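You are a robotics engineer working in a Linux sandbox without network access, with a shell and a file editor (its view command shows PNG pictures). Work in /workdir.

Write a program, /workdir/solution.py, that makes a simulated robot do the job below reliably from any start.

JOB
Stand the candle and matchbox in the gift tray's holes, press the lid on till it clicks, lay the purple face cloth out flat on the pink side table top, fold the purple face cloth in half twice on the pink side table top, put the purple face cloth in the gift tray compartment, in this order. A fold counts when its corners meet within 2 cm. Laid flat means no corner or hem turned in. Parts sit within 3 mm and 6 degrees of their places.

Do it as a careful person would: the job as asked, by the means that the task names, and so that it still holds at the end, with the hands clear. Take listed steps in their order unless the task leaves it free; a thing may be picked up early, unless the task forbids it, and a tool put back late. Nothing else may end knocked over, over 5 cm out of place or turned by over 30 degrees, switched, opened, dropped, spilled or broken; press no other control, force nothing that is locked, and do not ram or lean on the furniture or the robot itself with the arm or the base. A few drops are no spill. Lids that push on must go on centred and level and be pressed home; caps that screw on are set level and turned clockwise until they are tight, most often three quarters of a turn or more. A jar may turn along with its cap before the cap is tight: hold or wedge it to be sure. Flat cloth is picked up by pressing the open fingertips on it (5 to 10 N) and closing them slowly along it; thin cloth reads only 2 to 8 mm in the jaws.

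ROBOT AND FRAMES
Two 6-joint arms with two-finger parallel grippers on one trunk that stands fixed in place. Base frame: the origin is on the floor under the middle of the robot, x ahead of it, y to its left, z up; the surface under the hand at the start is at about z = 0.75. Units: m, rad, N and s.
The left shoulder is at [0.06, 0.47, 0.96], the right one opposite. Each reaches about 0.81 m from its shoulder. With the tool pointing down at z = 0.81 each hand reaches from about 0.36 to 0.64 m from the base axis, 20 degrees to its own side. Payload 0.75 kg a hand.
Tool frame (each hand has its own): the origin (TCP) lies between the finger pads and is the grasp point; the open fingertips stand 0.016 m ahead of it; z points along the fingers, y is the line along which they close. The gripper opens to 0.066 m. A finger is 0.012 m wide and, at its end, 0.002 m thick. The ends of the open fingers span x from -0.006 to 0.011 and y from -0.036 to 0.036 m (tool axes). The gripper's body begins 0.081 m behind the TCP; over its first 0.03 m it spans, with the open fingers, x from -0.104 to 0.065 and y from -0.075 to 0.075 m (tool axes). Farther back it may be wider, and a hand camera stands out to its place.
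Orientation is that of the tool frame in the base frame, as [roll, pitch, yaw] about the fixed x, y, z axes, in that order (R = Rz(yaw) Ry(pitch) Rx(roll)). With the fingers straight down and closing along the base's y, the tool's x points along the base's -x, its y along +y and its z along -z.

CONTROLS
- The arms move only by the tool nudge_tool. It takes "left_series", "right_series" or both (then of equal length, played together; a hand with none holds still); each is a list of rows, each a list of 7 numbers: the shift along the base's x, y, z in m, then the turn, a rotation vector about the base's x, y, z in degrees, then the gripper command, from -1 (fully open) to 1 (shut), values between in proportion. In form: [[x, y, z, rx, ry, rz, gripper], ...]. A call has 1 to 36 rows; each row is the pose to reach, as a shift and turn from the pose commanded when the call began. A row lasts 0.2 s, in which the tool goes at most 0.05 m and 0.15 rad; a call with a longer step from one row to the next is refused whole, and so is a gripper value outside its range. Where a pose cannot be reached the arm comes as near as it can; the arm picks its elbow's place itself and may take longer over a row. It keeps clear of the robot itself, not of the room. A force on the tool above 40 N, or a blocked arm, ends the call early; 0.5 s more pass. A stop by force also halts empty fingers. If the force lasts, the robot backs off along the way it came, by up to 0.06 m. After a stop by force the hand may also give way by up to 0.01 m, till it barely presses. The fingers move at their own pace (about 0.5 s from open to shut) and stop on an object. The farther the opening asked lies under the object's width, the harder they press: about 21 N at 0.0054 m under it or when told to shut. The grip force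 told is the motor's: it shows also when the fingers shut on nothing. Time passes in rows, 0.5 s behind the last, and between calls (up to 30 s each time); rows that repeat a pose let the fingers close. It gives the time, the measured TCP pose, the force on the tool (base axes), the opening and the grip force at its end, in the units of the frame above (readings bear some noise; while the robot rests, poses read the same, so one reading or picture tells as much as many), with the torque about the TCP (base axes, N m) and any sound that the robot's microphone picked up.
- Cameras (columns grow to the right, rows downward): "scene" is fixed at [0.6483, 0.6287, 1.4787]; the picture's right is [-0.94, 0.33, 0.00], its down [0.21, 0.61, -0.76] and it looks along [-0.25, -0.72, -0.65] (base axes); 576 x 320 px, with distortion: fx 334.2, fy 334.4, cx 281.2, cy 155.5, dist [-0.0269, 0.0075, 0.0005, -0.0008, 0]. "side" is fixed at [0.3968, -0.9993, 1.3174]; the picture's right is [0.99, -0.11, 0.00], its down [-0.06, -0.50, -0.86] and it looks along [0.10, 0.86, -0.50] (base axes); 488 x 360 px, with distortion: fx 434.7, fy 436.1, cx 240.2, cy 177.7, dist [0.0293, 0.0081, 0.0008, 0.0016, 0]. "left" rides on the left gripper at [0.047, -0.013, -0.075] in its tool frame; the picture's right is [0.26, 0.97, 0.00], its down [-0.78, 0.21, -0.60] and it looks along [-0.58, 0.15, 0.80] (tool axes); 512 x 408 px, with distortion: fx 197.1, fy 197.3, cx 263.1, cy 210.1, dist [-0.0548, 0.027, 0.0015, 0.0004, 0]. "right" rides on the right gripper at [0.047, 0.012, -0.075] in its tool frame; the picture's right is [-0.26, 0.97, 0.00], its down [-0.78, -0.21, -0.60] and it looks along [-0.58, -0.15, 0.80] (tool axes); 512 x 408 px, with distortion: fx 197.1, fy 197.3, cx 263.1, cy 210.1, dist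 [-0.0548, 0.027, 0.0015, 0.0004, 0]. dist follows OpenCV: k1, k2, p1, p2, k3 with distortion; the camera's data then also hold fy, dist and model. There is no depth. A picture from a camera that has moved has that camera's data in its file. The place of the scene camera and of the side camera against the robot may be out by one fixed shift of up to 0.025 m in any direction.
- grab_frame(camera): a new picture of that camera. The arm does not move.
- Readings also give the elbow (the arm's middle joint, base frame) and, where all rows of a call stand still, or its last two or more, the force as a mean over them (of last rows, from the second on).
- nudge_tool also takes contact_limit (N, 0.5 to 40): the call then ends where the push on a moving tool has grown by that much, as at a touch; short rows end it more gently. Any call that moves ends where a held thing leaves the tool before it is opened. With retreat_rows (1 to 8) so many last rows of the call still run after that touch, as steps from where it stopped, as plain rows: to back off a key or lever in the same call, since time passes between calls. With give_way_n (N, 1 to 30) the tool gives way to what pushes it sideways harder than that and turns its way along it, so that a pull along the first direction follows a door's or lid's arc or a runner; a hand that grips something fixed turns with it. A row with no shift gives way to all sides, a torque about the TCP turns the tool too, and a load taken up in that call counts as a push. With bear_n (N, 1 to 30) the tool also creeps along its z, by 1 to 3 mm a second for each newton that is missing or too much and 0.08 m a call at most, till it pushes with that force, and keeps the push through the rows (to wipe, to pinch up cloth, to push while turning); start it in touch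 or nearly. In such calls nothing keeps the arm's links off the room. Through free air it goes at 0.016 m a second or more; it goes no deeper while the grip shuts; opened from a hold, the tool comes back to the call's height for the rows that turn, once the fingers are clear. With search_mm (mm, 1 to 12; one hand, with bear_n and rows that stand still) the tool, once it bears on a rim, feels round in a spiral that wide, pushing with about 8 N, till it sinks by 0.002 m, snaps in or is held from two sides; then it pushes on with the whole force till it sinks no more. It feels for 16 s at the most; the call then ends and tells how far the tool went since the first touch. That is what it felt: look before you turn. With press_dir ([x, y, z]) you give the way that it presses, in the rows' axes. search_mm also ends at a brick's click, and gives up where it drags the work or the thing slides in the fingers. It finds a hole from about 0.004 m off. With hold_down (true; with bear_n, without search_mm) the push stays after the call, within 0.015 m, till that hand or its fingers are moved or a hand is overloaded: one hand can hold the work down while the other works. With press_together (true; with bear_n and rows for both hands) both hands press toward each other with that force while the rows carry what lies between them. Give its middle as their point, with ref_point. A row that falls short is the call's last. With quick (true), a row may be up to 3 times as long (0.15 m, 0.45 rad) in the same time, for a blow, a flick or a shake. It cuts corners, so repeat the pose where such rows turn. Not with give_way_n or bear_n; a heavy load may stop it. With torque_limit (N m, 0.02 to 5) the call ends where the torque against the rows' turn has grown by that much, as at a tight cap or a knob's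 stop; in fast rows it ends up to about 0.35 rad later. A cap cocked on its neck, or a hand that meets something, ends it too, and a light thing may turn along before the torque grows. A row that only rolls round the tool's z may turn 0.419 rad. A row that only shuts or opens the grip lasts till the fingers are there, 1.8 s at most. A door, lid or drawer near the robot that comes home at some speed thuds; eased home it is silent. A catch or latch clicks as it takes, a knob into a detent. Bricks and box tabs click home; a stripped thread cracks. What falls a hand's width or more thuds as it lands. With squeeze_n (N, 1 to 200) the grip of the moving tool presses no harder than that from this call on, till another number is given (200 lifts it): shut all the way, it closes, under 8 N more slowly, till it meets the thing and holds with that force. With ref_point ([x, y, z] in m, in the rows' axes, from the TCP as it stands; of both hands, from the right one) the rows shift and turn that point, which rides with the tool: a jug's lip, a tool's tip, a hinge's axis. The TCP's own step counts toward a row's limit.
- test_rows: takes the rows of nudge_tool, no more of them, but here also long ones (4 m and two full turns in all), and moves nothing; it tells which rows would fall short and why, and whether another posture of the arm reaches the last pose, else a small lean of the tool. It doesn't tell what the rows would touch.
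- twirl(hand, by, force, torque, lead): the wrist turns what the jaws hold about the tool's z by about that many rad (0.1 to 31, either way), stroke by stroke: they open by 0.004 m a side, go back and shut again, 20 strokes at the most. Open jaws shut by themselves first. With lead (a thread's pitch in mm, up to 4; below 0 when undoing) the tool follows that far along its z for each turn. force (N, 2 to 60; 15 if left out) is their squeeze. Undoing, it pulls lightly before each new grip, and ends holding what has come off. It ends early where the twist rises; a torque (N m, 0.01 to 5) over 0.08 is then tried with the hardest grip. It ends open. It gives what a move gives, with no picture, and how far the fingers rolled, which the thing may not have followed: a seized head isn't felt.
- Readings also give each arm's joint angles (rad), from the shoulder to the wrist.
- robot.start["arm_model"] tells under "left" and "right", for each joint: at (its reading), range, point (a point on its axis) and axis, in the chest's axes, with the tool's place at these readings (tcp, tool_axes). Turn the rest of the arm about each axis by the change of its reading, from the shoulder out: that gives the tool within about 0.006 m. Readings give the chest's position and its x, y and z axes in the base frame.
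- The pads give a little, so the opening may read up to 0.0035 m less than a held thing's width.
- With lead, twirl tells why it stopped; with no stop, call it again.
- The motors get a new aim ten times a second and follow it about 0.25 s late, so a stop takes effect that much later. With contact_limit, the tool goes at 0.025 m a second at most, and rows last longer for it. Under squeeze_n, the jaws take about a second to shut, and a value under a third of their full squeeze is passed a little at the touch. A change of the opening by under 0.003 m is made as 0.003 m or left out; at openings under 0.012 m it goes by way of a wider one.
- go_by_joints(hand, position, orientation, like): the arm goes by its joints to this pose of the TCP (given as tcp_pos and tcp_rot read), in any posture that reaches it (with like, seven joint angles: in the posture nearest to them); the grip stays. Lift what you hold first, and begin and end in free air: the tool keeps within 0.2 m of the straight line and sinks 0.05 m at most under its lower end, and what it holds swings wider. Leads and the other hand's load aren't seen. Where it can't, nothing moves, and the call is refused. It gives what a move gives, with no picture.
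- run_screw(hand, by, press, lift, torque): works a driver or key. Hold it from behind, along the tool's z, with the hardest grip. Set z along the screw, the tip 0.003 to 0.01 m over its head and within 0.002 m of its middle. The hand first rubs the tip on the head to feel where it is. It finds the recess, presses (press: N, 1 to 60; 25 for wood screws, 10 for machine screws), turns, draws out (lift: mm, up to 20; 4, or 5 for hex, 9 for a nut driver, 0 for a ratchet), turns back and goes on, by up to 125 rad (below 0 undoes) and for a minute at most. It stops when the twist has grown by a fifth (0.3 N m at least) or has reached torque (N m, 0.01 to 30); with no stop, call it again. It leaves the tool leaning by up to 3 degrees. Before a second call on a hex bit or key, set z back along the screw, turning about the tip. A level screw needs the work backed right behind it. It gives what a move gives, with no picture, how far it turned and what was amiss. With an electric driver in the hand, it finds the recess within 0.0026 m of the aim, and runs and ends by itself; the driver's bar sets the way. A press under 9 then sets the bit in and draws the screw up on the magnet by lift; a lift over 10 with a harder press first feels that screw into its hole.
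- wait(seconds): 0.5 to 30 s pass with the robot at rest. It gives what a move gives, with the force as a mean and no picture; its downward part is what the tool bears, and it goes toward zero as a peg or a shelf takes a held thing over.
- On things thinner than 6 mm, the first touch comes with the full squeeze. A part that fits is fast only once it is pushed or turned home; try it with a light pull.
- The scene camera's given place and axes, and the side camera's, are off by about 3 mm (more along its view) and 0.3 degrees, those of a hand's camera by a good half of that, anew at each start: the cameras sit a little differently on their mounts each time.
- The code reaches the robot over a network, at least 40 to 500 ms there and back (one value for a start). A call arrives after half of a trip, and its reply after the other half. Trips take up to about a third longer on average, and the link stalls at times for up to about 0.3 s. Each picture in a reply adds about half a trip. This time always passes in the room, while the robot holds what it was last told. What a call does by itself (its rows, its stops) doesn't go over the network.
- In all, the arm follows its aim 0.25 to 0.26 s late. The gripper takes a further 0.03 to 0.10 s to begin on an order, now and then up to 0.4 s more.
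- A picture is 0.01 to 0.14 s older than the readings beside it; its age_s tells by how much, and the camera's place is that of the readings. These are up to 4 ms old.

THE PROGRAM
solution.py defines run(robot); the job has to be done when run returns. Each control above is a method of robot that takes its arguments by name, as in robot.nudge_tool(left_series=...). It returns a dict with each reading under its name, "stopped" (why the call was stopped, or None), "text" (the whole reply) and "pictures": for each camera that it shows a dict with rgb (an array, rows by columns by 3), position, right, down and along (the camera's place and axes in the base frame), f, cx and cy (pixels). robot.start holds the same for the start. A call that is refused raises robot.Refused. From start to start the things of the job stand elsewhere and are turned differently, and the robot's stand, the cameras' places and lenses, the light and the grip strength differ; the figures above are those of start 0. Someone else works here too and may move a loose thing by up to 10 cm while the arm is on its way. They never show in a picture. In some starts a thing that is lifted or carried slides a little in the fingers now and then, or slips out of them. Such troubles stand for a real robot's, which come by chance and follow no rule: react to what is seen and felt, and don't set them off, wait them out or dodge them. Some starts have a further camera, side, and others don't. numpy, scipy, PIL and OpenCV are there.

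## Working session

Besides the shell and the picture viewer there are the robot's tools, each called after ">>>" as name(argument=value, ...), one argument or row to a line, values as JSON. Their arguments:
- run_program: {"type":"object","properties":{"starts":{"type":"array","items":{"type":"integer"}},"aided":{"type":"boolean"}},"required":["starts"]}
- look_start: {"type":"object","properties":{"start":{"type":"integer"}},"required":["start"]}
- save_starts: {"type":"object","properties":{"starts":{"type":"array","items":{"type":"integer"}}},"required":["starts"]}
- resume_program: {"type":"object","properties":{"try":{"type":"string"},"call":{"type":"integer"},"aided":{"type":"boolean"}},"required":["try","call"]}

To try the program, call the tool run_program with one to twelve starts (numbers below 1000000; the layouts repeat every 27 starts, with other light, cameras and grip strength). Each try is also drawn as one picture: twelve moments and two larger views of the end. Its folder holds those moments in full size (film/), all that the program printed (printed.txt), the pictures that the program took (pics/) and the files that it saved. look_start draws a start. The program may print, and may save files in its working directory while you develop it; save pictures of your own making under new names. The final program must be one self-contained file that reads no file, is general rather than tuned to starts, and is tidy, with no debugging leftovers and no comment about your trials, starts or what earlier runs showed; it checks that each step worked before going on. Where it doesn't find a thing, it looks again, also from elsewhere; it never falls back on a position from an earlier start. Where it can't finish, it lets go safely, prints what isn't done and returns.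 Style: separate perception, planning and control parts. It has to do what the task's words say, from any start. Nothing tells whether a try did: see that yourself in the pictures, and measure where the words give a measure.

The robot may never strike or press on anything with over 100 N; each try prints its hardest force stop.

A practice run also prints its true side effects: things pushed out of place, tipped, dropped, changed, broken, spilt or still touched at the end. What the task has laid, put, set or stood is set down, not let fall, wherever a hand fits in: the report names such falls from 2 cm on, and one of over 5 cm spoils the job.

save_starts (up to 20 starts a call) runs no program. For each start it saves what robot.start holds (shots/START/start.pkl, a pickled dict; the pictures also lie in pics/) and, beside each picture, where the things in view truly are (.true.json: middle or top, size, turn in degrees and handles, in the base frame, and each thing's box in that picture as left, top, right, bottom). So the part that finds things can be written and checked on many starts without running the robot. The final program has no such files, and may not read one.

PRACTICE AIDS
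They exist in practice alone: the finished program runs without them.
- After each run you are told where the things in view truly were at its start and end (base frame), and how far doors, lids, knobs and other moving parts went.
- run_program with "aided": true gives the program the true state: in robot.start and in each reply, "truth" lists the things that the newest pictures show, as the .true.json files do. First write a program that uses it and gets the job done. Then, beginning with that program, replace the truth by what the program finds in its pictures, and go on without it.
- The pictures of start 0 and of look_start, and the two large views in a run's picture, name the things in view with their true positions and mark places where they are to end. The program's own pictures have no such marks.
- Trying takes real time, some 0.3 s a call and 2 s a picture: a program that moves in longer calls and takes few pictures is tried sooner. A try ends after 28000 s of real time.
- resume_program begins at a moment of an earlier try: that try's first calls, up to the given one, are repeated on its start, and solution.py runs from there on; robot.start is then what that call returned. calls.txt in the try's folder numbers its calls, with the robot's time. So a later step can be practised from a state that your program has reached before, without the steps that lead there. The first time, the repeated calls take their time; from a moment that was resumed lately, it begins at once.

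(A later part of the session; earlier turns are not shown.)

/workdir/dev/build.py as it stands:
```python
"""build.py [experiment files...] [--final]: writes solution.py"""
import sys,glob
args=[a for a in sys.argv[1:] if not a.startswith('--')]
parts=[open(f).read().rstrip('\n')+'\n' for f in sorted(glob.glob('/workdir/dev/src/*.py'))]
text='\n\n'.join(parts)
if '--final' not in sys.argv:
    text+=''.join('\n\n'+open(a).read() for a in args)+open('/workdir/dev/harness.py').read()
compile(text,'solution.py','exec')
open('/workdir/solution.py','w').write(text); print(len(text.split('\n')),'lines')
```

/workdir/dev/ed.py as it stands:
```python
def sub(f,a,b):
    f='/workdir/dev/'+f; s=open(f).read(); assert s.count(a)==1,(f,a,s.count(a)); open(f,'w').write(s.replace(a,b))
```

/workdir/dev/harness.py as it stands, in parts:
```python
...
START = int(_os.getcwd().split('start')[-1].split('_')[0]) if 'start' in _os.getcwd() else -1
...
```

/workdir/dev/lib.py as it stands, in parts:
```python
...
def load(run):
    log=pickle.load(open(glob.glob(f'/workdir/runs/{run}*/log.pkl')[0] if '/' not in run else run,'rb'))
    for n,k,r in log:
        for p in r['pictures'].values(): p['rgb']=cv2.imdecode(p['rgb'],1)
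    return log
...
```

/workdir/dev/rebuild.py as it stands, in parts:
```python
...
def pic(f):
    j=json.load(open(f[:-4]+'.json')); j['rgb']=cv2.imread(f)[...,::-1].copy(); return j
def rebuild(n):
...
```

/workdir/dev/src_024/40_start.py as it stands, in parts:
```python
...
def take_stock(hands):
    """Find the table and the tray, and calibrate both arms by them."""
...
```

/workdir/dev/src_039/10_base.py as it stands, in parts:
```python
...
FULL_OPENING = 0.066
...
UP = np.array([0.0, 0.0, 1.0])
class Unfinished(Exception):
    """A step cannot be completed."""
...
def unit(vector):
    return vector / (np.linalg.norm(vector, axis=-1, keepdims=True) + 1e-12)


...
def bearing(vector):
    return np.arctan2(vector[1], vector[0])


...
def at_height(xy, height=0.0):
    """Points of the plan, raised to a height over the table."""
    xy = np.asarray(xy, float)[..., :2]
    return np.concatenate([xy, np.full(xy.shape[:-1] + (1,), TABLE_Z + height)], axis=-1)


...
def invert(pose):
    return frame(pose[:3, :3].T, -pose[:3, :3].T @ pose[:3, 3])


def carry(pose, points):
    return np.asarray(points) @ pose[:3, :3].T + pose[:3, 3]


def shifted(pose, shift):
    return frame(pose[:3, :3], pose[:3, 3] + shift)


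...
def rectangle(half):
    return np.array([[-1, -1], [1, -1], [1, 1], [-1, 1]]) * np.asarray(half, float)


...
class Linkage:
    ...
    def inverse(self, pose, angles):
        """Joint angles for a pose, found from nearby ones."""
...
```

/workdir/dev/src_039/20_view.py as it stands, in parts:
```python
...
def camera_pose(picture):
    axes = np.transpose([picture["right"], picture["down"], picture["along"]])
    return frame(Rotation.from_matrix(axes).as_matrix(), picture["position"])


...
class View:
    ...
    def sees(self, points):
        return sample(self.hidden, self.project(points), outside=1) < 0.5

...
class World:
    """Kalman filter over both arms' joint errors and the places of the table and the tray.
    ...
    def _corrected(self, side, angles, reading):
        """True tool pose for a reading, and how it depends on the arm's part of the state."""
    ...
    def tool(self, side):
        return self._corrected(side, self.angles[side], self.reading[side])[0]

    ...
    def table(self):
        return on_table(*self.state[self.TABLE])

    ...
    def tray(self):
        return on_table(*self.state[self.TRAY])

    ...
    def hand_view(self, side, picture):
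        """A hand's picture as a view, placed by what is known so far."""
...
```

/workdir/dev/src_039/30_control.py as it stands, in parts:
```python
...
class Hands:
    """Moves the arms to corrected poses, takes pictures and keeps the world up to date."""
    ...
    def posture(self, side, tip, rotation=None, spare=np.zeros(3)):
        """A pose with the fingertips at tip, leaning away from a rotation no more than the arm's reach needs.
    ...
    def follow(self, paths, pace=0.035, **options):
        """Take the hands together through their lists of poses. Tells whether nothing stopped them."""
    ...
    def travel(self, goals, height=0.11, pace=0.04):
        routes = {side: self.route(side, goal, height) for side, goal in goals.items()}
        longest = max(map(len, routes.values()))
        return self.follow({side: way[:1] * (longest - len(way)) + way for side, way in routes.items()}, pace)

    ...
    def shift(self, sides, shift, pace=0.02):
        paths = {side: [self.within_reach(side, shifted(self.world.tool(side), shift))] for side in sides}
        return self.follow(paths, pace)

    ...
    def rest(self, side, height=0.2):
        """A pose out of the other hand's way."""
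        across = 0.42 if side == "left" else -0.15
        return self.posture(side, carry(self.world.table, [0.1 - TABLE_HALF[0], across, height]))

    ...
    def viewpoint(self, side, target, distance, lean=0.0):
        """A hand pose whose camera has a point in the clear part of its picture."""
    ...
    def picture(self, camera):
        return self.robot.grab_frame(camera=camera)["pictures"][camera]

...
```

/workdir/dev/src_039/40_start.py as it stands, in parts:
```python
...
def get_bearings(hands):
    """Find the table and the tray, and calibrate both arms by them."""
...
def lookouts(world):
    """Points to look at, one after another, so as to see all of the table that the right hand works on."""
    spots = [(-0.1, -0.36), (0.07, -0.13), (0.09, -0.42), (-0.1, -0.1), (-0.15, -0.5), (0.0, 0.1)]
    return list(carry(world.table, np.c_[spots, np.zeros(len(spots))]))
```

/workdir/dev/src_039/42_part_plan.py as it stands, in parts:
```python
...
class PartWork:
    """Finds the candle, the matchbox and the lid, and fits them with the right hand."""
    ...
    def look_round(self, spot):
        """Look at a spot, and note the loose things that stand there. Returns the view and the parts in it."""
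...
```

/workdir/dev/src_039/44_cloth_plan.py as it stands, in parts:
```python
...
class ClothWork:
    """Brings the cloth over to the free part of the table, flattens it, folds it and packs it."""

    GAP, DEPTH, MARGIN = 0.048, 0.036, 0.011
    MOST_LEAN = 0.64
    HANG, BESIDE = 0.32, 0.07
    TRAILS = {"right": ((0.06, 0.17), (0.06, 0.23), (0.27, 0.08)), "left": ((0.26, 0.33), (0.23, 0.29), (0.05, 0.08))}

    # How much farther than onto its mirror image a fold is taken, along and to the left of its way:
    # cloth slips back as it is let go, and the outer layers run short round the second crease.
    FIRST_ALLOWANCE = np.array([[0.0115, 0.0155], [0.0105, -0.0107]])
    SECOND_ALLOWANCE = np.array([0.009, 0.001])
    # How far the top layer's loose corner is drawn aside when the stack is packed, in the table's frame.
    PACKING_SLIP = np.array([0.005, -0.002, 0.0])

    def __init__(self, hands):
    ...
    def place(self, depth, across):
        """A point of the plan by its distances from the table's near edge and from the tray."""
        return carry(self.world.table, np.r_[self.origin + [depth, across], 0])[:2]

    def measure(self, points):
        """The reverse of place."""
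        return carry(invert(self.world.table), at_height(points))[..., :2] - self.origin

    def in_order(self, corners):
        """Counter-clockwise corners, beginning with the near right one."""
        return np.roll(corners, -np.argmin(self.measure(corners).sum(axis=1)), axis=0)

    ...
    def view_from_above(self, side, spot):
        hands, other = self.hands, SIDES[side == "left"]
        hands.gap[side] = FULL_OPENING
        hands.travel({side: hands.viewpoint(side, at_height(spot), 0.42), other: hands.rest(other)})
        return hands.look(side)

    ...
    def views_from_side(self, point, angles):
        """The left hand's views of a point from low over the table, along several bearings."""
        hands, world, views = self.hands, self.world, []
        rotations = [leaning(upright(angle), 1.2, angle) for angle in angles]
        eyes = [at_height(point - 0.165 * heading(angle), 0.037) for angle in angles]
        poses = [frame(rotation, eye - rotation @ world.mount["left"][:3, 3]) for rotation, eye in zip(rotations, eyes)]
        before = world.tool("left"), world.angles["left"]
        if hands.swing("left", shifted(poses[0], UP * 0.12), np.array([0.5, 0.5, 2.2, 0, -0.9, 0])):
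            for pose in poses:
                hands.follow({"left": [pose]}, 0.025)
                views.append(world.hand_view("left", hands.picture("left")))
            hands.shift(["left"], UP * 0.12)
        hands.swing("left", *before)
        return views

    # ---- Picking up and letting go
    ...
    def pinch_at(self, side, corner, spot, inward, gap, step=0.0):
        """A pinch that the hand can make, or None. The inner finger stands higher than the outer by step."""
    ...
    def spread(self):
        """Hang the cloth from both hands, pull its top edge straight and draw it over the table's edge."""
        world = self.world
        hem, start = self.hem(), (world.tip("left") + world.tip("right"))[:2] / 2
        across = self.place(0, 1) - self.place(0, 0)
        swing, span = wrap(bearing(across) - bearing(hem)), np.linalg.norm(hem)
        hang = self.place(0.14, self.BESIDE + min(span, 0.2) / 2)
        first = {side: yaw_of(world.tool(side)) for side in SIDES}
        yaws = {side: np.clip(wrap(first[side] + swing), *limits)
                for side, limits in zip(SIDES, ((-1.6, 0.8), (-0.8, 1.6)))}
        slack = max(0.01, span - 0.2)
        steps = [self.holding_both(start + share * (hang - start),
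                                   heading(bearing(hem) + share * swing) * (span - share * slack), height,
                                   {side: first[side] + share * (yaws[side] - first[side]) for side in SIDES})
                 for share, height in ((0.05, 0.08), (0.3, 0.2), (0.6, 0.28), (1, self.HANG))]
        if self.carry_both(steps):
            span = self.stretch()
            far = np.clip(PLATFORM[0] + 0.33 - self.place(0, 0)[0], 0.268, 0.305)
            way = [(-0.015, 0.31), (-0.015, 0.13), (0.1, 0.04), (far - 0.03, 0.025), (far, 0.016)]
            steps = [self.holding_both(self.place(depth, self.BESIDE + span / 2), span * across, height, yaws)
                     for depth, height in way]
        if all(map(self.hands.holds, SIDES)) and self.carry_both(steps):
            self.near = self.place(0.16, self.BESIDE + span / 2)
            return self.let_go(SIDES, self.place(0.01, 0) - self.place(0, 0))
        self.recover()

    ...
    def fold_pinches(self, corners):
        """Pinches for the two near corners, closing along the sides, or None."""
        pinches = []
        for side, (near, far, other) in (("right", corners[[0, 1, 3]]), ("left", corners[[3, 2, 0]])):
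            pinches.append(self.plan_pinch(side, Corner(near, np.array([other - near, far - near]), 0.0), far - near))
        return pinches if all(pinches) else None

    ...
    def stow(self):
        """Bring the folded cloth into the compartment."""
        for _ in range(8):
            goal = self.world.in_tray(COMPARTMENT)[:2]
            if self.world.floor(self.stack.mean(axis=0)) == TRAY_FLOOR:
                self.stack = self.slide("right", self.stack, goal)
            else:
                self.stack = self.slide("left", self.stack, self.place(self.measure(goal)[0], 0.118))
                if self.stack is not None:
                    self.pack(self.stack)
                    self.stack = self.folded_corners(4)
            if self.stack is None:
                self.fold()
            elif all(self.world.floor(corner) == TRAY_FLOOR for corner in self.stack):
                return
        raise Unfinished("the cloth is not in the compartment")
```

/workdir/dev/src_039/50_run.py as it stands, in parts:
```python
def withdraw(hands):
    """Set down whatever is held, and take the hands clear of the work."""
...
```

View /tmp/a150.png

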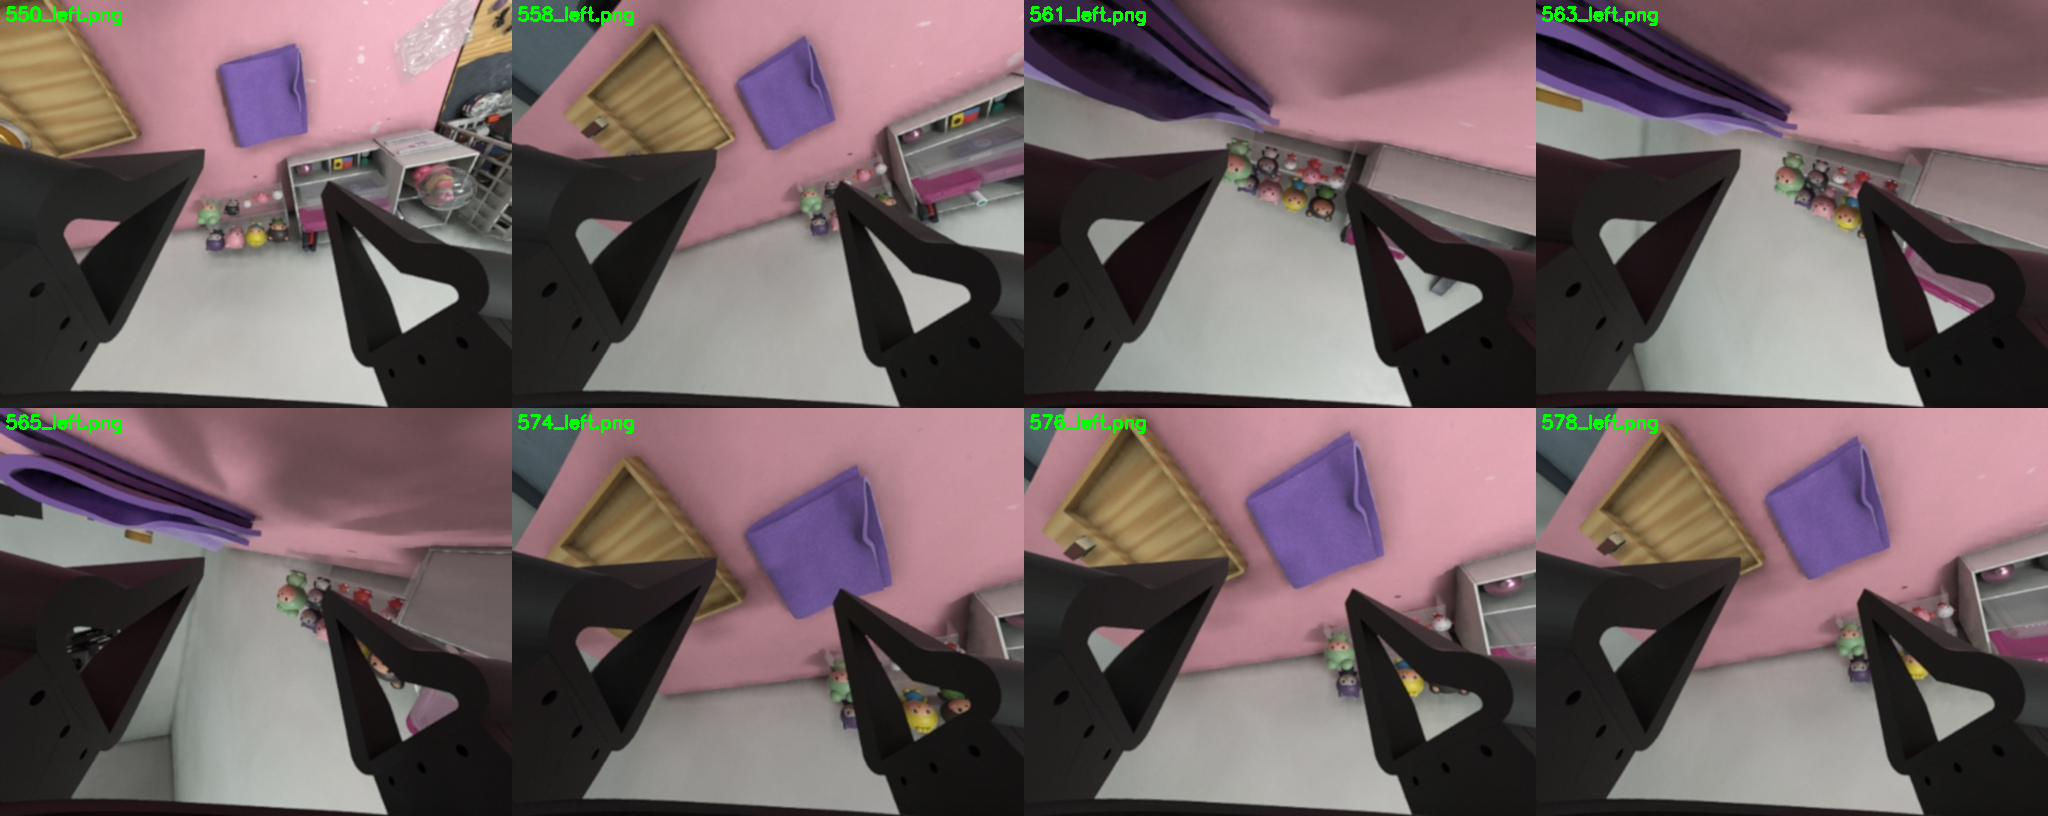

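```bash
cd /workdir; cat > /tmp/t4.py <<'E'
exec(open('/workdir/dev/rebuild.py').read())
np.set_printoptions(precision=3)
for n in (145,150):
    w,h,fs,hv=rebuild(n); cw=ClothWork(h); ax=w.tray[:2,:2]
    out=[]
    for ac in np.arange(0.112,0.14,0.002):
        mid=cw.place(0.141,ac); c=cw.in_order(mid+rectangle([0.0685,0.0685])@ax.T); way=unit(c[2]+c[3]-c[0]-c[1])
        out.append('%.3f%s'%(ac,'+' if cw.pinch_at("right",None,c[:2].mean(0)+cw.DEPTH*way,way,FULL_OPENING,0.013) else '-'))
    print(n,'pack',*out)
    for ac in (0.04,0.06):
        print(n,'near',ac,*['%.3f%s'%(d,'+' if cw.fold_pinches(np.array([cw.place(*p) for p in ((d,ac),(d+0.274,ac),(d+0.274,ac+0.274),(d,ac+0.274))])) else '-') for d in np.arange(-0.01,0.075,0.005)])
    v=hv(fs[0]); xs=np.arange(-0.24,0.25,0.02); ys=np.arange(-0.58,0.2,0.03)
    G=carry(w.table,np.array([[x,y,0] for x in xs for y in ys]))
    def cover(s):
        v.pose=h.viewpoint('right',carry(w.table,np.r_[s,0]),0.37)@w.mount['right']
        ok=np.ones(len(G),bool)
        for d in product((-0.025,0.025),(-0.025,0.025),(0,0.037)): ok&=v.sees(G+d)
        return ok.reshape(len(xs),len(ys)), v.pose
    S=[(-0.1, -0.36), (0.07, -0.13), (0.09, -0.42), (-0.1, -0.1), (-0.15, -0.5), (0.0, 0.1)]
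    for name,S in (('old',S),('new',[(-0.15, -0.36), (0.07, -0.13), (0.09, -0.42), (-0.2, -0.3), (-0.15, -0.1), (-0.19, -0.5), (0.0, 0.1),(0.16,-0.28),(-0.05,-0.4)])):
        C=[cover(s)[0] for s in S]; print(n,name,[np.round(cover(s)[1][:3,3],2) for s in S])
        for i,x in enumerate(xs): print('%5.2f'%x,''.join(str(next((k for k,c in enumerate(C) if c[i,j]),'.')) for j in range(len(ys))),''.join(str(sum(c[i,j] for c in C)) for j in range(len(ys))))
E
python3 /tmp/t4.py; cat dev/harness.py | head -60
```

```text
145 pack 0.112- 0.114- 0.116- 0.118- 0.120+ 0.122+ 0.124+ 0.126+ 0.128+ 0.130+ 0.132+ 0.134+ 0.136+ 0.138+ 0.140+
145 near 0.04 -0.010- -0.005+ 0.000+ 0.005+ 0.010+ 0.015+ 0.020+ 0.025+ 0.030+ 0.035+ 0.040+ 0.045+ 0.050+ 0.055+ 0.060+ 0.065+ 0.070+
145 near 0.06 -0.010- -0.005+ 0.000+ 0.005+ 0.010+ 0.015+ 0.020+ 0.025+ 0.030+ 0.035+ 0.040+ 0.045+ 0.050+ 0.055+ 0.060+ 0.065+ 0.070+
145 old [array([ 0.33, -0.42,  1.12]), array([ 0.47, -0.23,  1.11]), array([ 0.52, -0.47,  1.12]), array([ 0.33, -0.19,  1.12]), array([ 0.28, -0.54,  1.12]), array([ 0.37, -0.07,  1.09])]
-0.24 4444...............33333333 111100000000000000011111111
-0.22 4444..............333333333 111100000000000000111111111
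-0.20 00004............33333333.. 222210000000000001111111100
-0.18 0000000000......33333333... 222222111100000011111111000
-0.16 0000000000000003333333....5 222222211111111111111100001
-0.14 000000000000000003333....55 222222221111122221111000011
-0.12 00000000000000000333....555 222222222111222221110000111
-0.10 00000000000000000033...5555 222222222212222222110001111
-0.08 00000000000000000033..55555 222222222232222222110011111
-0.06 00000000000000000003.111555 222221222333222222210222111
-0.04 000000000033330000011111155 322211123322112222322222211
-0.02 000000000033333311001111115 333111123322111122343322221
-0.00 222200000033311111111111111 222122122322122222333332222
 0.02 222200000031111111111111111 222122232323222222333333222
 0.04 222200000011111111111111135 222122333433222223333333321
 0.06 222200000011111111111133333 222122344434321133333322222
 0.08 222200000001111111333333333 222122444433421223222222222
 0.10 222200000001111111133333333 222122444443322223322222222
 0.12 222200000000111111133333333 222123444444222223322222222
 0.14 222000000000111111133333333 222223444434223323322222222
 0.16 442000000000111111133333333 112233444343223323322222222
 0.18 442000000000011111113333333 112234443332323322332111222
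 0.20 440000000000011111113333333 113234443231213331332111222
 0.22 4400000000000.1111111333333 113334443321102332332111222
 0.24 440000000000001111111133333 113334442311112221332211122
145 new [array([ 0.27, -0.42,  1.12]), array([ 0.47, -0.23,  1.11]), array([ 0.52, -0.47,  1.12]), array([ 0.23, -0.38,  1.12]), array([ 0.29, -0.19,  1.12]), array([ 0.24, -0.53,  1.12]), array([ 0.37, -0.07,  1.09]), array([ 0.53, -0.36,  1.1 ]), array([ 0.38, -0.45,  1.12])]
-0.24 00000003333333333333334.... 222332211111111122222210000
-0.22 0000000000000033333333..... 233333222222221222222200000
-0.20 000000000000000004444...... 333333322222223331111000000
-0.18 00000000000000000444....... 333333332222222221110000000
-0.16 00000000000000000044......6 444333333222322222110000001
-0.14 00000000000000000044.....66 444444333323322222110000011
-0.12 00000000000000000004....666 444444444333322222210000111
-0.10 000000000030300000044..6666 444443444443222222211001111
-0.08 000000000033334440004466666 444233434544331112221111111
-0.06 003000000033334444444111666 443332335544332111111333111
-0.04 233300000033333444111111166 433222235544333211223333311
-0.02 222800000033333311111111114 444122234544333322233333332
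-0.00 222200000003311111111111111 443233234554343422333333333
 0.02 222220000001111111111111111 333223343345443332333333333
 0.04 222200000001111111111111144 323233344544343333333333322
 0.06 222200000000111111111144444 223233355555322244333322222
 0.08 222200000000111111344444444 224344566656543444322222222
 0.10 222200000000111111134444444 234344666666444444532222222
 0.12 222000000000011111134444444 334445667666544444542222222
 0.14 222000000000011111133444444 334445667666545544544222222
 0.16 552000000000011111133344444 234455677566545544444322222
 0.18 550000000000001111113344444 234455676554555544454311222
 0.20 550000000000001111113334444 234455676553445553454331222
 0.22 550000000000000111111333444 324555676653324443354332222
 0.24 500000000000000111111133444 344555675633324332343322122
150 pack 0.112- 0.114- 0.116- 0.118- 0.120+ 0.122+ 0.124+ 0.126+ 0.128+ 0.130+ 0.132+ 0.134+ 0.136+ 0.138+ 0.140+
150 near 0.04 -0.010+ -0.005+ 0.000+ 0.005+ 0.010+ 0.015+ 0.020+ 0.025+ 0.030+ 0.035+ 0.040+ 0.045+ 0.050+ 0.055+ 0.060+ 0.065+ 0.070+
150 near 0.06 -0.010+ -0.005+ 0.000+ 0.005+ 0.010+ 0.015+ 0.020+ 0.025+ 0.030+ 0.035+ 0.040+ 0.045+ 0.050+ 0.055+ 0.060+ 0.065+ 0.070+
150 old [array([ 0.39, -0.42,  1.12]), array([ 0.49, -0.23,  1.1 ]), array([ 0.54, -0.46,  1.11]), array([ 0.38, -0.19,  1.12]), array([ 0.35, -0.54,  1.12]), array([ 0.4 , -0.08,  1.08])]
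-0.24 444..................33333. 111000000000000000000111110
-0.22 44444..............33333333 111110000000000000011111111
-0.20 000004...........3333333333 222221000000000001111111111
-0.18 000000000.......33333333333 222222211000000011111111111
-0.16 0000000000000.33333333333.5 222222221111101111111111101
-0.14 00000000000000003333333..55 222222222111122211111110011
-0.12 000000000000000003333...555 222222222212222221111000111
-0.10 00000000000000000033...5555 122222222232222222110001111
-0.08 00000000000000000033..55555 122222222332222222110011111
-0.06 40000000000000000033.555555 122222233333222222110111111
-0.04 200000000030000000011111155 222211133323222222222222211
-0.02 0020..000033333000011111115 332300223322111333332222221
-0.00 222222300033111111001111111 222211122322322222443222222
 0.02 222220200011111111111111111 222212232333322112333322222
 0.04 222222200011111111111111111 222111244433312122333332222
 0.06 222222100011111111111111111 222111344424211222333333222
 0.08 222220100011111111111333335 222113344422321222333222221
 0.10 222201000001111111133333335 222223444342223222322222221
 0.12 222200000001111111133333333 222224444332223222322222122
 0.14 222000000001111111133333333 222334444342223323322211112
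 0.16 442000000000111111133333333 112244444333223323322211112
 0.18 444000000000222211133333333 111244443323112233321111111
 0.20 440000000000121211113333333 113344433121123232221111111
 0.22 440000000000052211113333333 112344432211112233231111111
 0.24 440000000000055511111333333 113344331211111133222111111
150 new [array([ 0.34, -0.42,  1.12]), array([ 0.49, -0.23,  1.1 ]), array([ 0.54, -0.46,  1.11]), array([ 0.28, -0.37,  1.12]), array([ 0.34, -0.19,  1.12]), array([ 0.31, -0.54,  1.12]), array([ 0.4 , -0.08,  1.08]), array([ 0.55, -0.35,  1.09]), array([ 0.44, -0.45,  1.12])]
-0.24 00000003333333333333444444. 333332211111111122221111110
-0.22 000000000000333333333444... 333333222222111222222111000
-0.20 0000000000000003333333..... 333333322222223222222200000
-0.18 0000000000000000033333..... 433333332222233332222100000
-0.16 00000000000000000444......6 444433333223322221110000001
-0.14 00000000000000000044.....66 344444333333322222110000011
-0.12 00000000000000000044....666 344444444443322222110000111
-0.10 30000000000000000004...6666 333344434454322222210001111
-0.08 800000000033340000044.66666 133332244444312222211011111
-0.06 033380800033344440004466666 333212145444322112221211111
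-0.04 2538888000333348...11111166 423111135444332100023332211
-0.02 222288400033334111111111116 333211233444332211133333221
-0.00 222222400033111111111111111 333222234344443221233333322
 0.02 222220200011111111111111111 222223343525333222233333333
 0.04 222222000001111111111111111 222112465534433332233333333
 0.06 222200000001111111111111111 222334675443323433233333333
 0.08 222200000001111111111444444 223235676654443444333222222
 0.10 222000000000111111144444444 233336676655445444422222222
 0.12 222000000000111111144444444 333436676565445445432222122
 0.14 222000000000111111144444444 334356677665445544533211112
 0.16 550000000000011111144444444 235356777655545544533211112
 0.18 550000000000022211134444444 234356776545434454542211111
 0.20 550000000000021211114444444 235456766343445453442221111
 0.22 500000000000002211113444444 333466765433333354453221111
 0.24 500000000000003311111444444 344366664533332243344222111


# ============================ development harness (never in the final file) ============================
import os as _os, pickle as _pk, sys as _sys, time as _tm, traceback as _tb
_TRUTH = {}
_LOGF = None
def note(*a):
    print(*a, file=_LOGF, flush=True)
def truth(word):
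    return next((t for n, t in _TRUTH.items() if word in n and 'compartment' not in n), None)
def true_pose(word):
    t = truth(word)
    return frame(turn(UP * np.radians(t['yaw'])), t['centre'])
class _Spy:
    def __init__(s, robot):
        s._r, s.log, s.Refused, s.start, s.n = robot, [], robot.Refused, robot.start, 0
        s._keep('start', {}, robot.start)
    def _keep(s, name, kw, r):
        for t in r.get('truth', []) or []: _TRUTH[t['name']] = t
        r = dict(r)
        r['pictures'] = {c: dict(p, rgb=cv2.imencode('.png', np.ascontiguousarray(p['rgb']))[1]) for c, p in r.get('pictures', {}).items()}
        s.log.append((name, kw, r))
    def __getattr__(s, name):
        f = getattr(s._r, name)
        def call(**kw):
            r = f(**kw); s.n += 1
            s._keep(name, kw, r)
            if name == 'nudge_tool':
                o = {k: v for k, v in kw.items() if 'series' not in k}
                d = ' | '.join(f"{h[0]} n{len(kw[h+'_series'])} {np.round(np.array(kw[h+'_series'][-1][:3])*1e3,1)} g{kw[h+'_series'][-1][6]:.2f} -> {r[h+'_tcp_pos']} F{r[h+'_wrist_force']} w{r[h+'_width']} {r[h+'_finger_force']}" for h in SIDES if h + '_series' in kw)
                extra = [l for l in r['text'].split('\n') if not l.startswith(('left_', 'right_', 'chest', 't:')) and 'joints allow' not in l]
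                note(f"  #{s.n} t{r['t']}", d, o or '', 'STOP ' + r['stopped'] if r['stopped'] else '', ' '.join(extra)[:400])
            else: note(f"  #{s.n} {name}", kw)
            return r
        return call
START = int(_os.getcwd().split('start')[-1].split('_')[0]) if 'start' in _os.getcwd() else -1
_main = run
def run(robot):
    global _LOGF
    _LOGF = open('trace.txt', 'w'); np.set_printoptions(precision=4, suppress=True, linewidth=200)
    spy = _Spy(robot); t0 = _tm.time()
    try:
        _main(spy)
    except Exception:
        note(_tb.format_exc()); print(_tb.format_exc().strip().split(chr(10))[-1])
    finally:
        _pk.dump(spy.log, open('log.pkl', 'wb')); print('calls', spy.n, 'real', round(_tm.time() - t0))
```

```bash
cd /workdir; python3 - <<'E'
exec(open('/workdir/dev/ed.py').read())
sub('src/40_start.py',"spots = [(-0.1, -0.36), (0.07, -0.13), (0.09, -0.42), (-0.1, -0.1), (-0.15, -0.5), (0.0, 0.1)]",
 "spots = [(-0.15, -0.36), (0.07, -0.13), (0.09, -0.42), (-0.18, -0.27), (-0.1, -0.1), (-0.15, -0.5), (0.0, 0.1)]")
sub('src/44_cloth_plan.py',"0.268, 0.305)","0.268, 0.286)")
sub('src/44_cloth_plan.py',"self.place(self.measure(goal)[0], 0.118))","self.place(self.measure(goal)[0], 0.123))")
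sub('src/44_cloth_plan.py','''        before = world.tool("left"), world.angles["left"]
        if hands.swing("left", shifted(poses[0], UP * 0.12), np.array([0.5, 0.5, 2.2, 0, -0.9, 0])):
            for pose in poses:
                hands.follow({"left": [pose]}, 0.025)
                views.append(world.hand_view("left", hands.picture("left")))
            hands.shift(["left"], UP * 0.12)
        hands.swing("left", *before)
        return views
''','''        raised, usual = [shifted(pose, UP * 0.12) for pose in poses], world.angles["left"]
        homes = [world.tool("left"), hands.posture("left", at_height(point, 0.22)), hands.rest("left")]
        if not any(hands.swing("left", pose, self.WRIST_BENT_BACK) for pose in raised):
            return views
        for pose in poses:
            hands.follow({"left": [pose]}, 0.025)
            views.append(world.hand_view("left", hands.picture("left")))
        for pose in raised[::-1]:
            hands.follow({"left": [pose]}, 0.02)
            if any(hands.swing("left", home, usual) for home in homes):
                return views
        raise Unfinished("the left arm cannot return to its working posture")
''')
sub('src/44_cloth_plan.py','''    HANG, BESIDE = 0.32, 0.07
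''','''    HANG, BESIDE = 0.32, 0.07
    WRIST_BENT_BACK = np.array([0.5, 0.5, 2.2, 0, -0.9, 0])
''')
E
cat > dev/x40.py <<'E'
def run(robot):
    hands = Hands(robot, World(robot.start)); w = hands.world; cw = ClothWork(hands)
    get_bearings(hands)
    go = robot._r.go_by_joints
    sw = hands.swing
    def swing(side, pose, angles):
        class R:
            Refused = robot.Refused
            def go_by_joints(s, **kw):
                try: return robot.go_by_joints(**kw)
                except robot.Refused as e:
                    print('  refused', np.round(kw['position'], 3), str(e)[:200]); raise
        hands.robot = R(); ok = sw(side, pose, angles); hands.robot = robot
        print('swing', ok, np.round(w.angles['left'], 2)); return ok
    hands.swing = swing
    pw = PartWork(hands); pw.take_stock(); print({s.name: np.round(p[:3, 3], 3) for s, p in pw.poses.items()})
    if START == 149:
        for s in lookouts(w)[2:]: print([k.name for k in pw.look_round(s)[1]])
    for d, a in ((0.232, 0.128), (0.245, 0.14), (0.222, 0.118)):
        cw.view_from_above('left', cw.place(d, a))
        print(len(cw.views_from_side(cw.place(d + 0.069, a + 0.069), np.radians([-22, -45, -68]) + bearing(w.table[:, 0]))))
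    withdraw(hands)
E
python3 dev/build.py dev/x40.py; cat > /tmp/mm.py <<'E'
import cv2,glob,numpy as np,json,sys
n,a,b=map(int,sys.argv[1:4])
fs=sorted(glob.glob(f'/workdir/runs/039_start{n}/pics/*_left.png'),key=lambda f:int(f.split('/')[-1].split('_')[0]))
ims=[];last=-9
for f in fs:
    j=json.load(open(f[:-4]+'.json')); k=int(f.split('/')[-1].split('_')[0])
    if j['position'][2]<1.05 or not a<k<b: continue
    if k-last>2:
        im=cv2.imread(f)[:220,80:440]; im=cv2.resize(im,(196,120),interpolation=cv2.INTER_AREA); cv2.putText(im,str(k),(5,15),0,0.5,(0,255,0),1); ims.append(im)
    last=k
while len(ims)%10: ims.append(np.zeros_like(ims[0]))
cv2.imwrite(f'/tmp/a{n}.png',np.vstack([np.hstack(ims[i:i+10]) for i in range(0,len(ims),10)]))
E
python3 /tmp/mm.py 148 350 1560
```

```text
2351 lines
```

>>> run_program(
  starts=[149,150,145],
)

```text
start 149: the program ran to its end; ended at 77 s after 52 calls; force stops 0; side effects: none; picture: runs/041_start149/film.png
truly, at the start (base frame, m): lavender tin candle middle [0.649, -0.109, 0.776], turned 65.0 degrees; teal matchbox middle [0.323, -0.38, 0.768], turned 130.0 degrees; gold tin lid middle [0.637, -0.201, 0.758], turned 77.0 degrees; purple face cloth middle [0.514, -0.456, 0.771], its own corners [[0.515, -0.375, 0.757], [0.46, -0.462, 0.753], [0.536, -0.597, 0.753], [0.589, -0.377, 0.755]], 34% lying open; pink side table top top [0.533, -0.058, 0.75], turned -90.0 degrees; gift tray compartment top [0.412, -0.141, 0.755], turned -90.0 degrees; wooden gift tray middle [0.412, -0.18, 0.762], turned -90.0 degrees; toy frog middle [0.702, 0.053, 0.814], turned -104.0 degrees; toy mouse middle [0.708, 0.104, 0.803], turned -104.0 degrees; toy crab middle [0.698, 0.176, 0.797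], turned -98.0 degrees; toy duck middle [0.71, 0.138, 0.792], turned -98.0 degrees; toy owl middle [0.762, 0.051, 0.846], turned -104.0 degrees; toy pig middle [0.761, 0.099, 0.847], turned -104.0 degrees; toy lamb middle [0.698, 0.212, 0.796], turned -98.0 degrees; clear display stand middle [0.734, 0.126, 0.783], turned -90.0 degrees; pink bauble middle [0.655, 0.28, 0.785], turned -90.0 degrees
truly, at the end (base frame, m): lavender tin candle middle [0.649, -0.109, 0.776], turned 65.0 degrees; teal matchbox middle [0.323, -0.38, 0.768], turned 130.0 degrees; gold tin lid middle [0.637, -0.201, 0.758], turned 77.0 degrees; purple face cloth middle [0.514, -0.456, 0.771], its own corners [[0.515, -0.375, 0.757], [0.46, -0.462, 0.753], [0.536, -0.597, 0.753], [0.589, -0.377, 0.755]], 34% lying open; pink side table top top [0.533, -0.058, 0.75], turned -90.0 degrees; gift tray compartment top [0.412, -0.141, 0.755], turned -90.0 degrees; wooden gift tray middle [0.412, -0.18, 0.762], turned -90.0 degrees; small film bag middle [0.494, 0.506, 0.752]; snow globe middle [0.67, 0.475, 0.894], turned -90.0 degrees; boxed eraser middle [0.656, 0.356, 0.782], turned -94.0 degrees; clear craft case lid middle [0.681, 0.341, 0.82], turned to -0.0 degrees (shut 0.0, open 170.0); pink bauble middle [0.655, 0.28, 0.785], turned -90.0 degrees; candle tin middle [0.337, 0.639, 0.763], turned -90.0 degrees; upper organiser drawer middle [0.666, 0.477, 0.816], slid to 0.0 (shut 0.0, open 0.062); clear craft case middle [0.694, 0.341, 0.82], turned -90.0 degrees; pale pink case lid middle [0.718, 0.382, 0.842], turned to 0.0 degrees (shut 0.0, open 170.0)
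truly, parts that move: clear craft case lid turns from 0 (shut) to 170 (open) degrees: -0 at the start, -0 to -0 on the way, -0 at the end; upper organiser drawer slides from 0 (shut) to 62 (open) mm: 0 at the start, 0 to 0 on the way, 0 at the end; pale pink case lid turns from 0 (shut) to 170 (open) degrees: 0 at the start, 0 to 0 on the way, 0 at the end; bright pink case lid turns from 0 (shut) to 170 (open) degrees: 0 at the start, 0 to 0 on the way, 0 at the end; lower organiser drawer slides from 0 (shut) to 62 (open) mm: 0 at the start, 0 to 0 on the way, 0 at the end
{'matchbox': array([ 0.319, -0.38 ,  0.768]), 'candle': array([ 0.645, -0.111,  0.776]), 'lid': array([ 0.634, -0.204,  0.758])}
['lid']
['candle', 'lid']
['candle']
[]
['candle', 'lid']
swing True [ 0.63  0.32  2.15  0.51 -0.56 -0.36]
swing True [ 0.69  0.58  0.69  0.04  1.72 -0.04]
3
swing True [ 0.58  0.33  2.14  0.43 -0.53 -0.31]
swing True [ 0.68  0.57  0.7   0.04  1.72 -0.05]
3
swing True [ 0.67  0.32  2.16  0.57 -0.57 -0.4 ]
swing True [ 0.73  0.55  0.75  0.04  1.71 -0.05]
3
calls 52 real 77

start 150: the program ran to its end; ended at 70 s after 42 calls; force stops 0; side effects: none; picture: runs/041_start150/film.png
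truly, at the start (base frame, m): lavender tin candle middle [0.663, -0.146, 0.776], turned 1.0 degrees; teal matchbox middle [0.371, -0.4, 0.768], turned -13.0 degrees; gold tin lid middle [0.603, -0.279, 0.758], turned -44.0 degrees; purple face cloth middle [0.552, -0.462, 0.77], its own corners [[0.533, -0.394, 0.754], [0.498, -0.489, 0.753], [0.619, -0.602, 0.753], [0.593, -0.352, 0.753]], 37% lying open; pink side table top top [0.533, -0.058, 0.75], turned -90.0 degrees; gift tray compartment top [0.412, -0.141, 0.755], turned -90.0 degrees; wooden gift tray middle [0.412, -0.18, 0.762], turned -90.0 degrees; toy frog middle [0.702, 0.053, 0.814], turned -104.0 degrees
truly, at the end (base frame, m): lavender tin candle middle [0.663, -0.146, 0.776], turned 1.0 degrees; teal matchbox middle [0.371, -0.4, 0.768], turned -13.0 degrees; gold tin lid middle [0.603, -0.279, 0.758], turned -44.0 degrees; purple face cloth middle [0.552, -0.462, 0.77], its own corners [[0.533, -0.394, 0.754], [0.498, -0.489, 0.753], [0.619, -0.602, 0.753], [0.593, -0.352, 0.753]], 37% lying open; pink side table top top [0.533, -0.058, 0.75], turned -90.0 degrees; gift tray compartment top [0.412, -0.141, 0.755], turned -90.0 degrees; wooden gift tray middle [0.412, -0.18, 0.762], turned -90.0 degrees; small film bag middle [0.493, 0.506, 0.752]; steel tweezers middle [0.318, 0.592, 0.754], turned 1.0 degrees; snow globe middle [0.669, 0.475, 0.894], turned -90.0 degrees; tweezers leaf middle [0.305, 0.601, 0.755], turned to -0.0 degrees (shut 6.0, open 0.0); boxed eraser middle [0.656, 0.356, 0.782], turned -94.0 degrees; clear craft case lid middle [0.681, 0.341, 0.82], turned to -0.0 degrees (shut 0.0, open 170.0); pink bauble middle [0.655, 0.28, 0.785], turned -90.0 degrees; upper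 organiser drawer middle [0.666, 0.477, 0.816], slid to 0.0 (shut 0.0, open 0.062); candle tin middle [0.337, 0.639, 0.763], turned -90.0 degrees
truly, parts that move: tweezers leaf turns from 6 (shut) to 0 (open) degrees: -0 at the start, -0 to -0 on the way, -0 at the end; clear craft case lid turns from 0 (shut) to 170 (open) degrees: -0 at the start, -0 to -0 on the way, -0 at the end; upper organiser drawer slides from 0 (shut) to 62 (open) mm: 0 at the start, 0 to 0 on the way, 0 at the end; bright pink case lid turns from 0 (shut) to 170 (open) degrees: 0 at the start, 0 to 0 on the way, 0 at the end
{'matchbox': array([ 0.378, -0.401,  0.768]), 'candle': array([ 0.668, -0.138,  0.776]), 'lid': array([ 0.61 , -0.272,  0.758])}
swing True [ 0.68  0.34  2.15  0.41 -0.58 -0.31]
swing True [ 0.73  0.58  0.71 -0.06  1.68  0.  ]
3
swing True [ 0.63  0.35  2.13  0.32 -0.57 -0.26]
swing True [ 0.71  0.58  0.72 -0.06  1.69  0.01]
3
swing True [ 0.72  0.34  2.15  0.48 -0.6  -0.36]
swing True [ 0.78  0.55  0.77 -0.06  1.66  0.01]
3
calls 42 real 65

start 145: the program ran to its end; ended at 79 s after 42 calls; force stops 0; side effects: none; picture: runs/041_start145/film.png
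truly, at the start (base frame, m): lavender tin candle middle [0.572, -0.059, 0.776], turned -2.0 degrees; teal matchbox middle [0.33, -0.413, 0.768], turned -153.0 degrees; gold tin lid middle [0.536, -0.3, 0.758], turned 99.0 degrees; purple face cloth middle [0.452, -0.496, 0.772], its own corners [[0.476, -0.423, 0.756], [0.398, -0.486, 0.753], [0.435, -0.637, 0.753], [0.548, -0.442, 0.755]], 33% lying open; pink side table top top [0.483, -0.058, 0.75], turned -90.0 degrees; gift tray compartment top [0.362, -0.141, 0.755], turned -90.0 degrees; pink glass bead middle [0.394, 0.567, 0.757], turned -50.0 degrees; green glass bead middle [0.413, 0.587, 0.756], turned -10.0 degrees; purple glass bead middle [0.428, 0.574, 0.756], turned 50.0 degrees; yellow glass bead middle [0.425, 0.609, 0.756], turned -70.0 degrees; green resin bow middle [0.394, 0.593, 0.752], turned -110.0 degrees; cream glass bead middle [0.44, 0.604, 0.755], turned 30.0 degrees; green paint tube cap middle [0.607, 0.579, 0.911], turned 178.0 degrees; brown resin bow middle [0.408, 0.61, 0.752], turned -15.0 degrees; grey glass bead middle [0.424, 0.626, 0.756], turned -90.0 degrees; black resin bow middle [0.445, 0.586, 0.752], turned 10.0 degrees
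truly, at the end (base frame, m): lavender tin candle middle [0.572, -0.059, 0.776], turned -2.0 degrees; teal matchbox middle [0.33, -0.413, 0.768], turned -153.0 degrees; gold tin lid middle [0.536, -0.3, 0.758], turned 99.0 degrees; purple face cloth middle [0.452, -0.496, 0.772], its own corners [[0.476, -0.423, 0.756], [0.398, -0.486, 0.753], [0.435, -0.637, 0.753], [0.548, -0.442, 0.755]], 33% lying open; pink side table top top [0.483, -0.058, 0.75], turned -90.0 degrees; gift tray compartment top [0.362, -0.141, 0.755], turned -90.0 degrees; wooden gift tray middle [0.362, -0.18, 0.762], turned -90.0 degrees; small film bag middle [0.443, 0.506, 0.752]; steel tweezers middle [0.268, 0.592, 0.754], turned 1.0 degrees; snow globe middle [0.619, 0.475, 0.894], turned -90.0 degrees; boxed eraser middle [0.606, 0.356, 0.782], turned -94.0 degrees; clear craft case lid middle [0.631, 0.341, 0.82], turned to -0.0 degrees (shut 0.0, open 170.0); pink bauble middle [0.605, 0.28, 0.785], turned -90.0 degrees; upper organiser drawer middle [0.616, 0.477, 0.816], slid to 0.0 (shut 0.0, open 0.062); clear craft case middle [0.644, 0.341, 0.82], turned -90.0 degrees; candle tin middle [0.209, 0.638, 0.763], turned -90.0 degrees
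truly, parts that move: clear craft case lid turns from 0 (shut) to 170 (open) degrees: -0 at the start, -0 to -0 on the way, -0 at the end; upper organiser drawer slides from 0 (shut) to 62 (open) mm: 0 at the start, 0 to 0 on the way, 0 at the end; pale pink case lid turns from 0 (shut) to 170 (open) degrees: 0 at the start, 0 to 0 on the way, 0 at the end; bright pink case lid turns from 0 (shut) to 170 (open) degrees: 0 at the start, 0 to 0 on the way, 0 at the end
{'matchbox': array([ 0.323, -0.419,  0.768]), 'lid': array([ 0.531, -0.308,  0.758])}
swing True [ 0.78  0.26  2.27  0.48 -0.61 -0.31]
swing True [ 0.8   0.54  0.79 -0.09  1.76  0.04]
3
swing True [ 0.72  0.27  2.26  0.41 -0.58 -0.27]
swing True [ 0.78  0.53  0.78 -0.09  1.78  0.04]
3
swing True [ 0.82  0.26  2.27  0.57 -0.62 -0.36]
swing True [ 0.84  0.52  0.8  -0.08  1.76  0.04]
3
calls 42 real 70
```

View /tmp/a148.png

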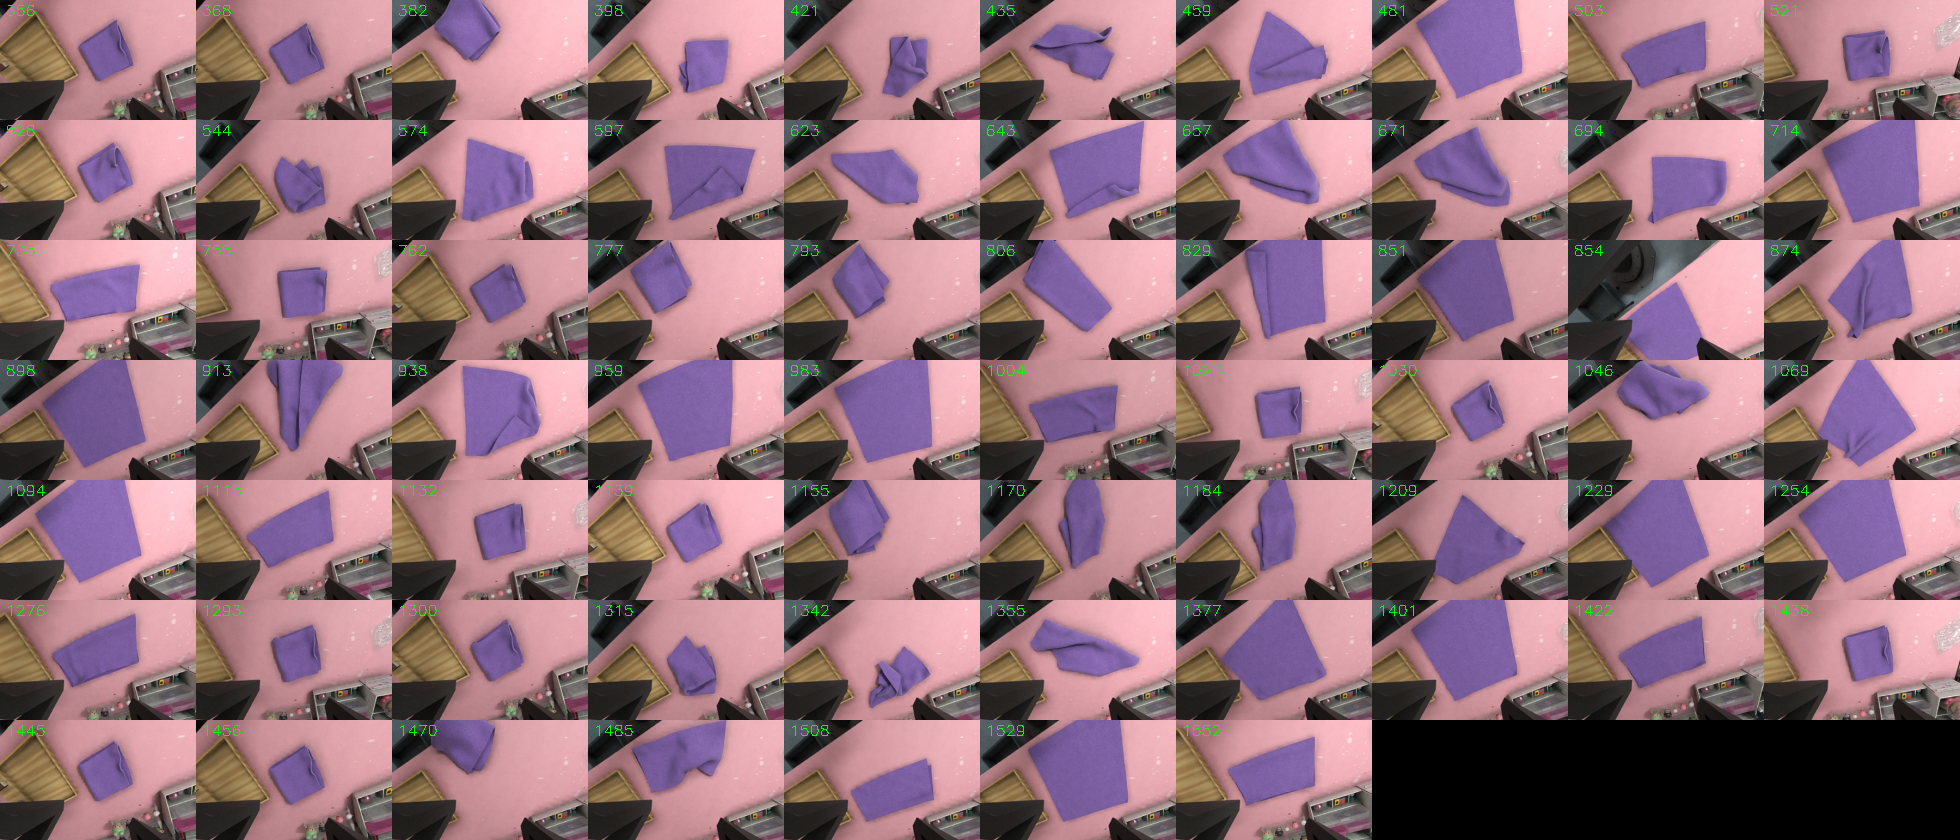

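```bash
cd /workdir; cat > /tmp/t5.py <<'E'
exec(open('/workdir/dev/rebuild.py').read())
w,h,fs,hv=rebuild(150)
R=[(camera_pose(pic(f'/workdir/runs/039_start150/pics/{k}_left.png'))@invert(w.told_mount['left'])).tolist() for k in (558,561,563,565)]
open('/workdir/dev/x41.py','w').write('READ = np.array('+repr(R)+''')
def run(robot):
    hands = Hands(robot, World(robot.start)); w = hands.world; cw = ClothWork(hands)
    get_bearings(hands)
    sw = hands.swing
    def swing(side, pose, angles):
        class R:
            Refused = robot.Refused
            def go_by_joints(s, **kw):
                try: return robot.go_by_joints(**kw)
                except robot.Refused as e:
                    print('  refused', np.round(kw['position'], 3), 'from', np.round(w.angles['left'], 2), str(e)[:250]); raise
        hands.robot = R(); ok = sw(side, pose, angles); hands.robot = robot
        print('T' if ok else 'F', end=' '); return ok
    hands.swing = swing
    hands.travel({'right': hands.rest('right')})
    rng = np.random.default_rng(START)
    if START == 150:
        for k in range(3):
            true = lambda R, q: w._corrected('left', w.linkage['left'].inverse(R, q), R)[0]
            hands.travel({'left': true(READ[0], w.angles['left'])})
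            before = w.tool('left'), w.angles['left']
            P = [shifted(true(R, cw.WRIST_BENT_BACK), np.r_[rng.normal(size=2) * 0.003 * k, 0]) for R in READ[1:]]
            hands.swing('left', shifted(P[0], UP * 0.12), cw.WRIST_BENT_BACK)
            for p in P: hands.follow({'left': [p]}, 0.025)
            hands.shift(['left'], UP * 0.12); print(np.round(w.angles['left'], 2), np.round(before[1], 2))
            if not hands.swing('left', *before):
                any(hands.swing('left', g, before[1]) for g in (hands.posture('left', at_height(cw.place(0.3, 0.2), 0.22)), hands.rest('left')))
    for k in range(7 if START != 150 else 3):
        d, a = 0.228 + 0.012 * rng.normal(), 0.124 + 0.012 * rng.normal()
        hands.travel({'left': hands.viewpoint('left', at_height(cw.place(d, a)), 0.42)})
        cw.views_from_side(cw.place(d + 0.069, a + 0.069), np.radians([-22, -45, -68]) + bearing(w.table[:, 0]))
    withdraw(hands)
''')
E
python3 /tmp/t5.py; python3 dev/build.py dev/x41.py
```

```text
2362 lines
```

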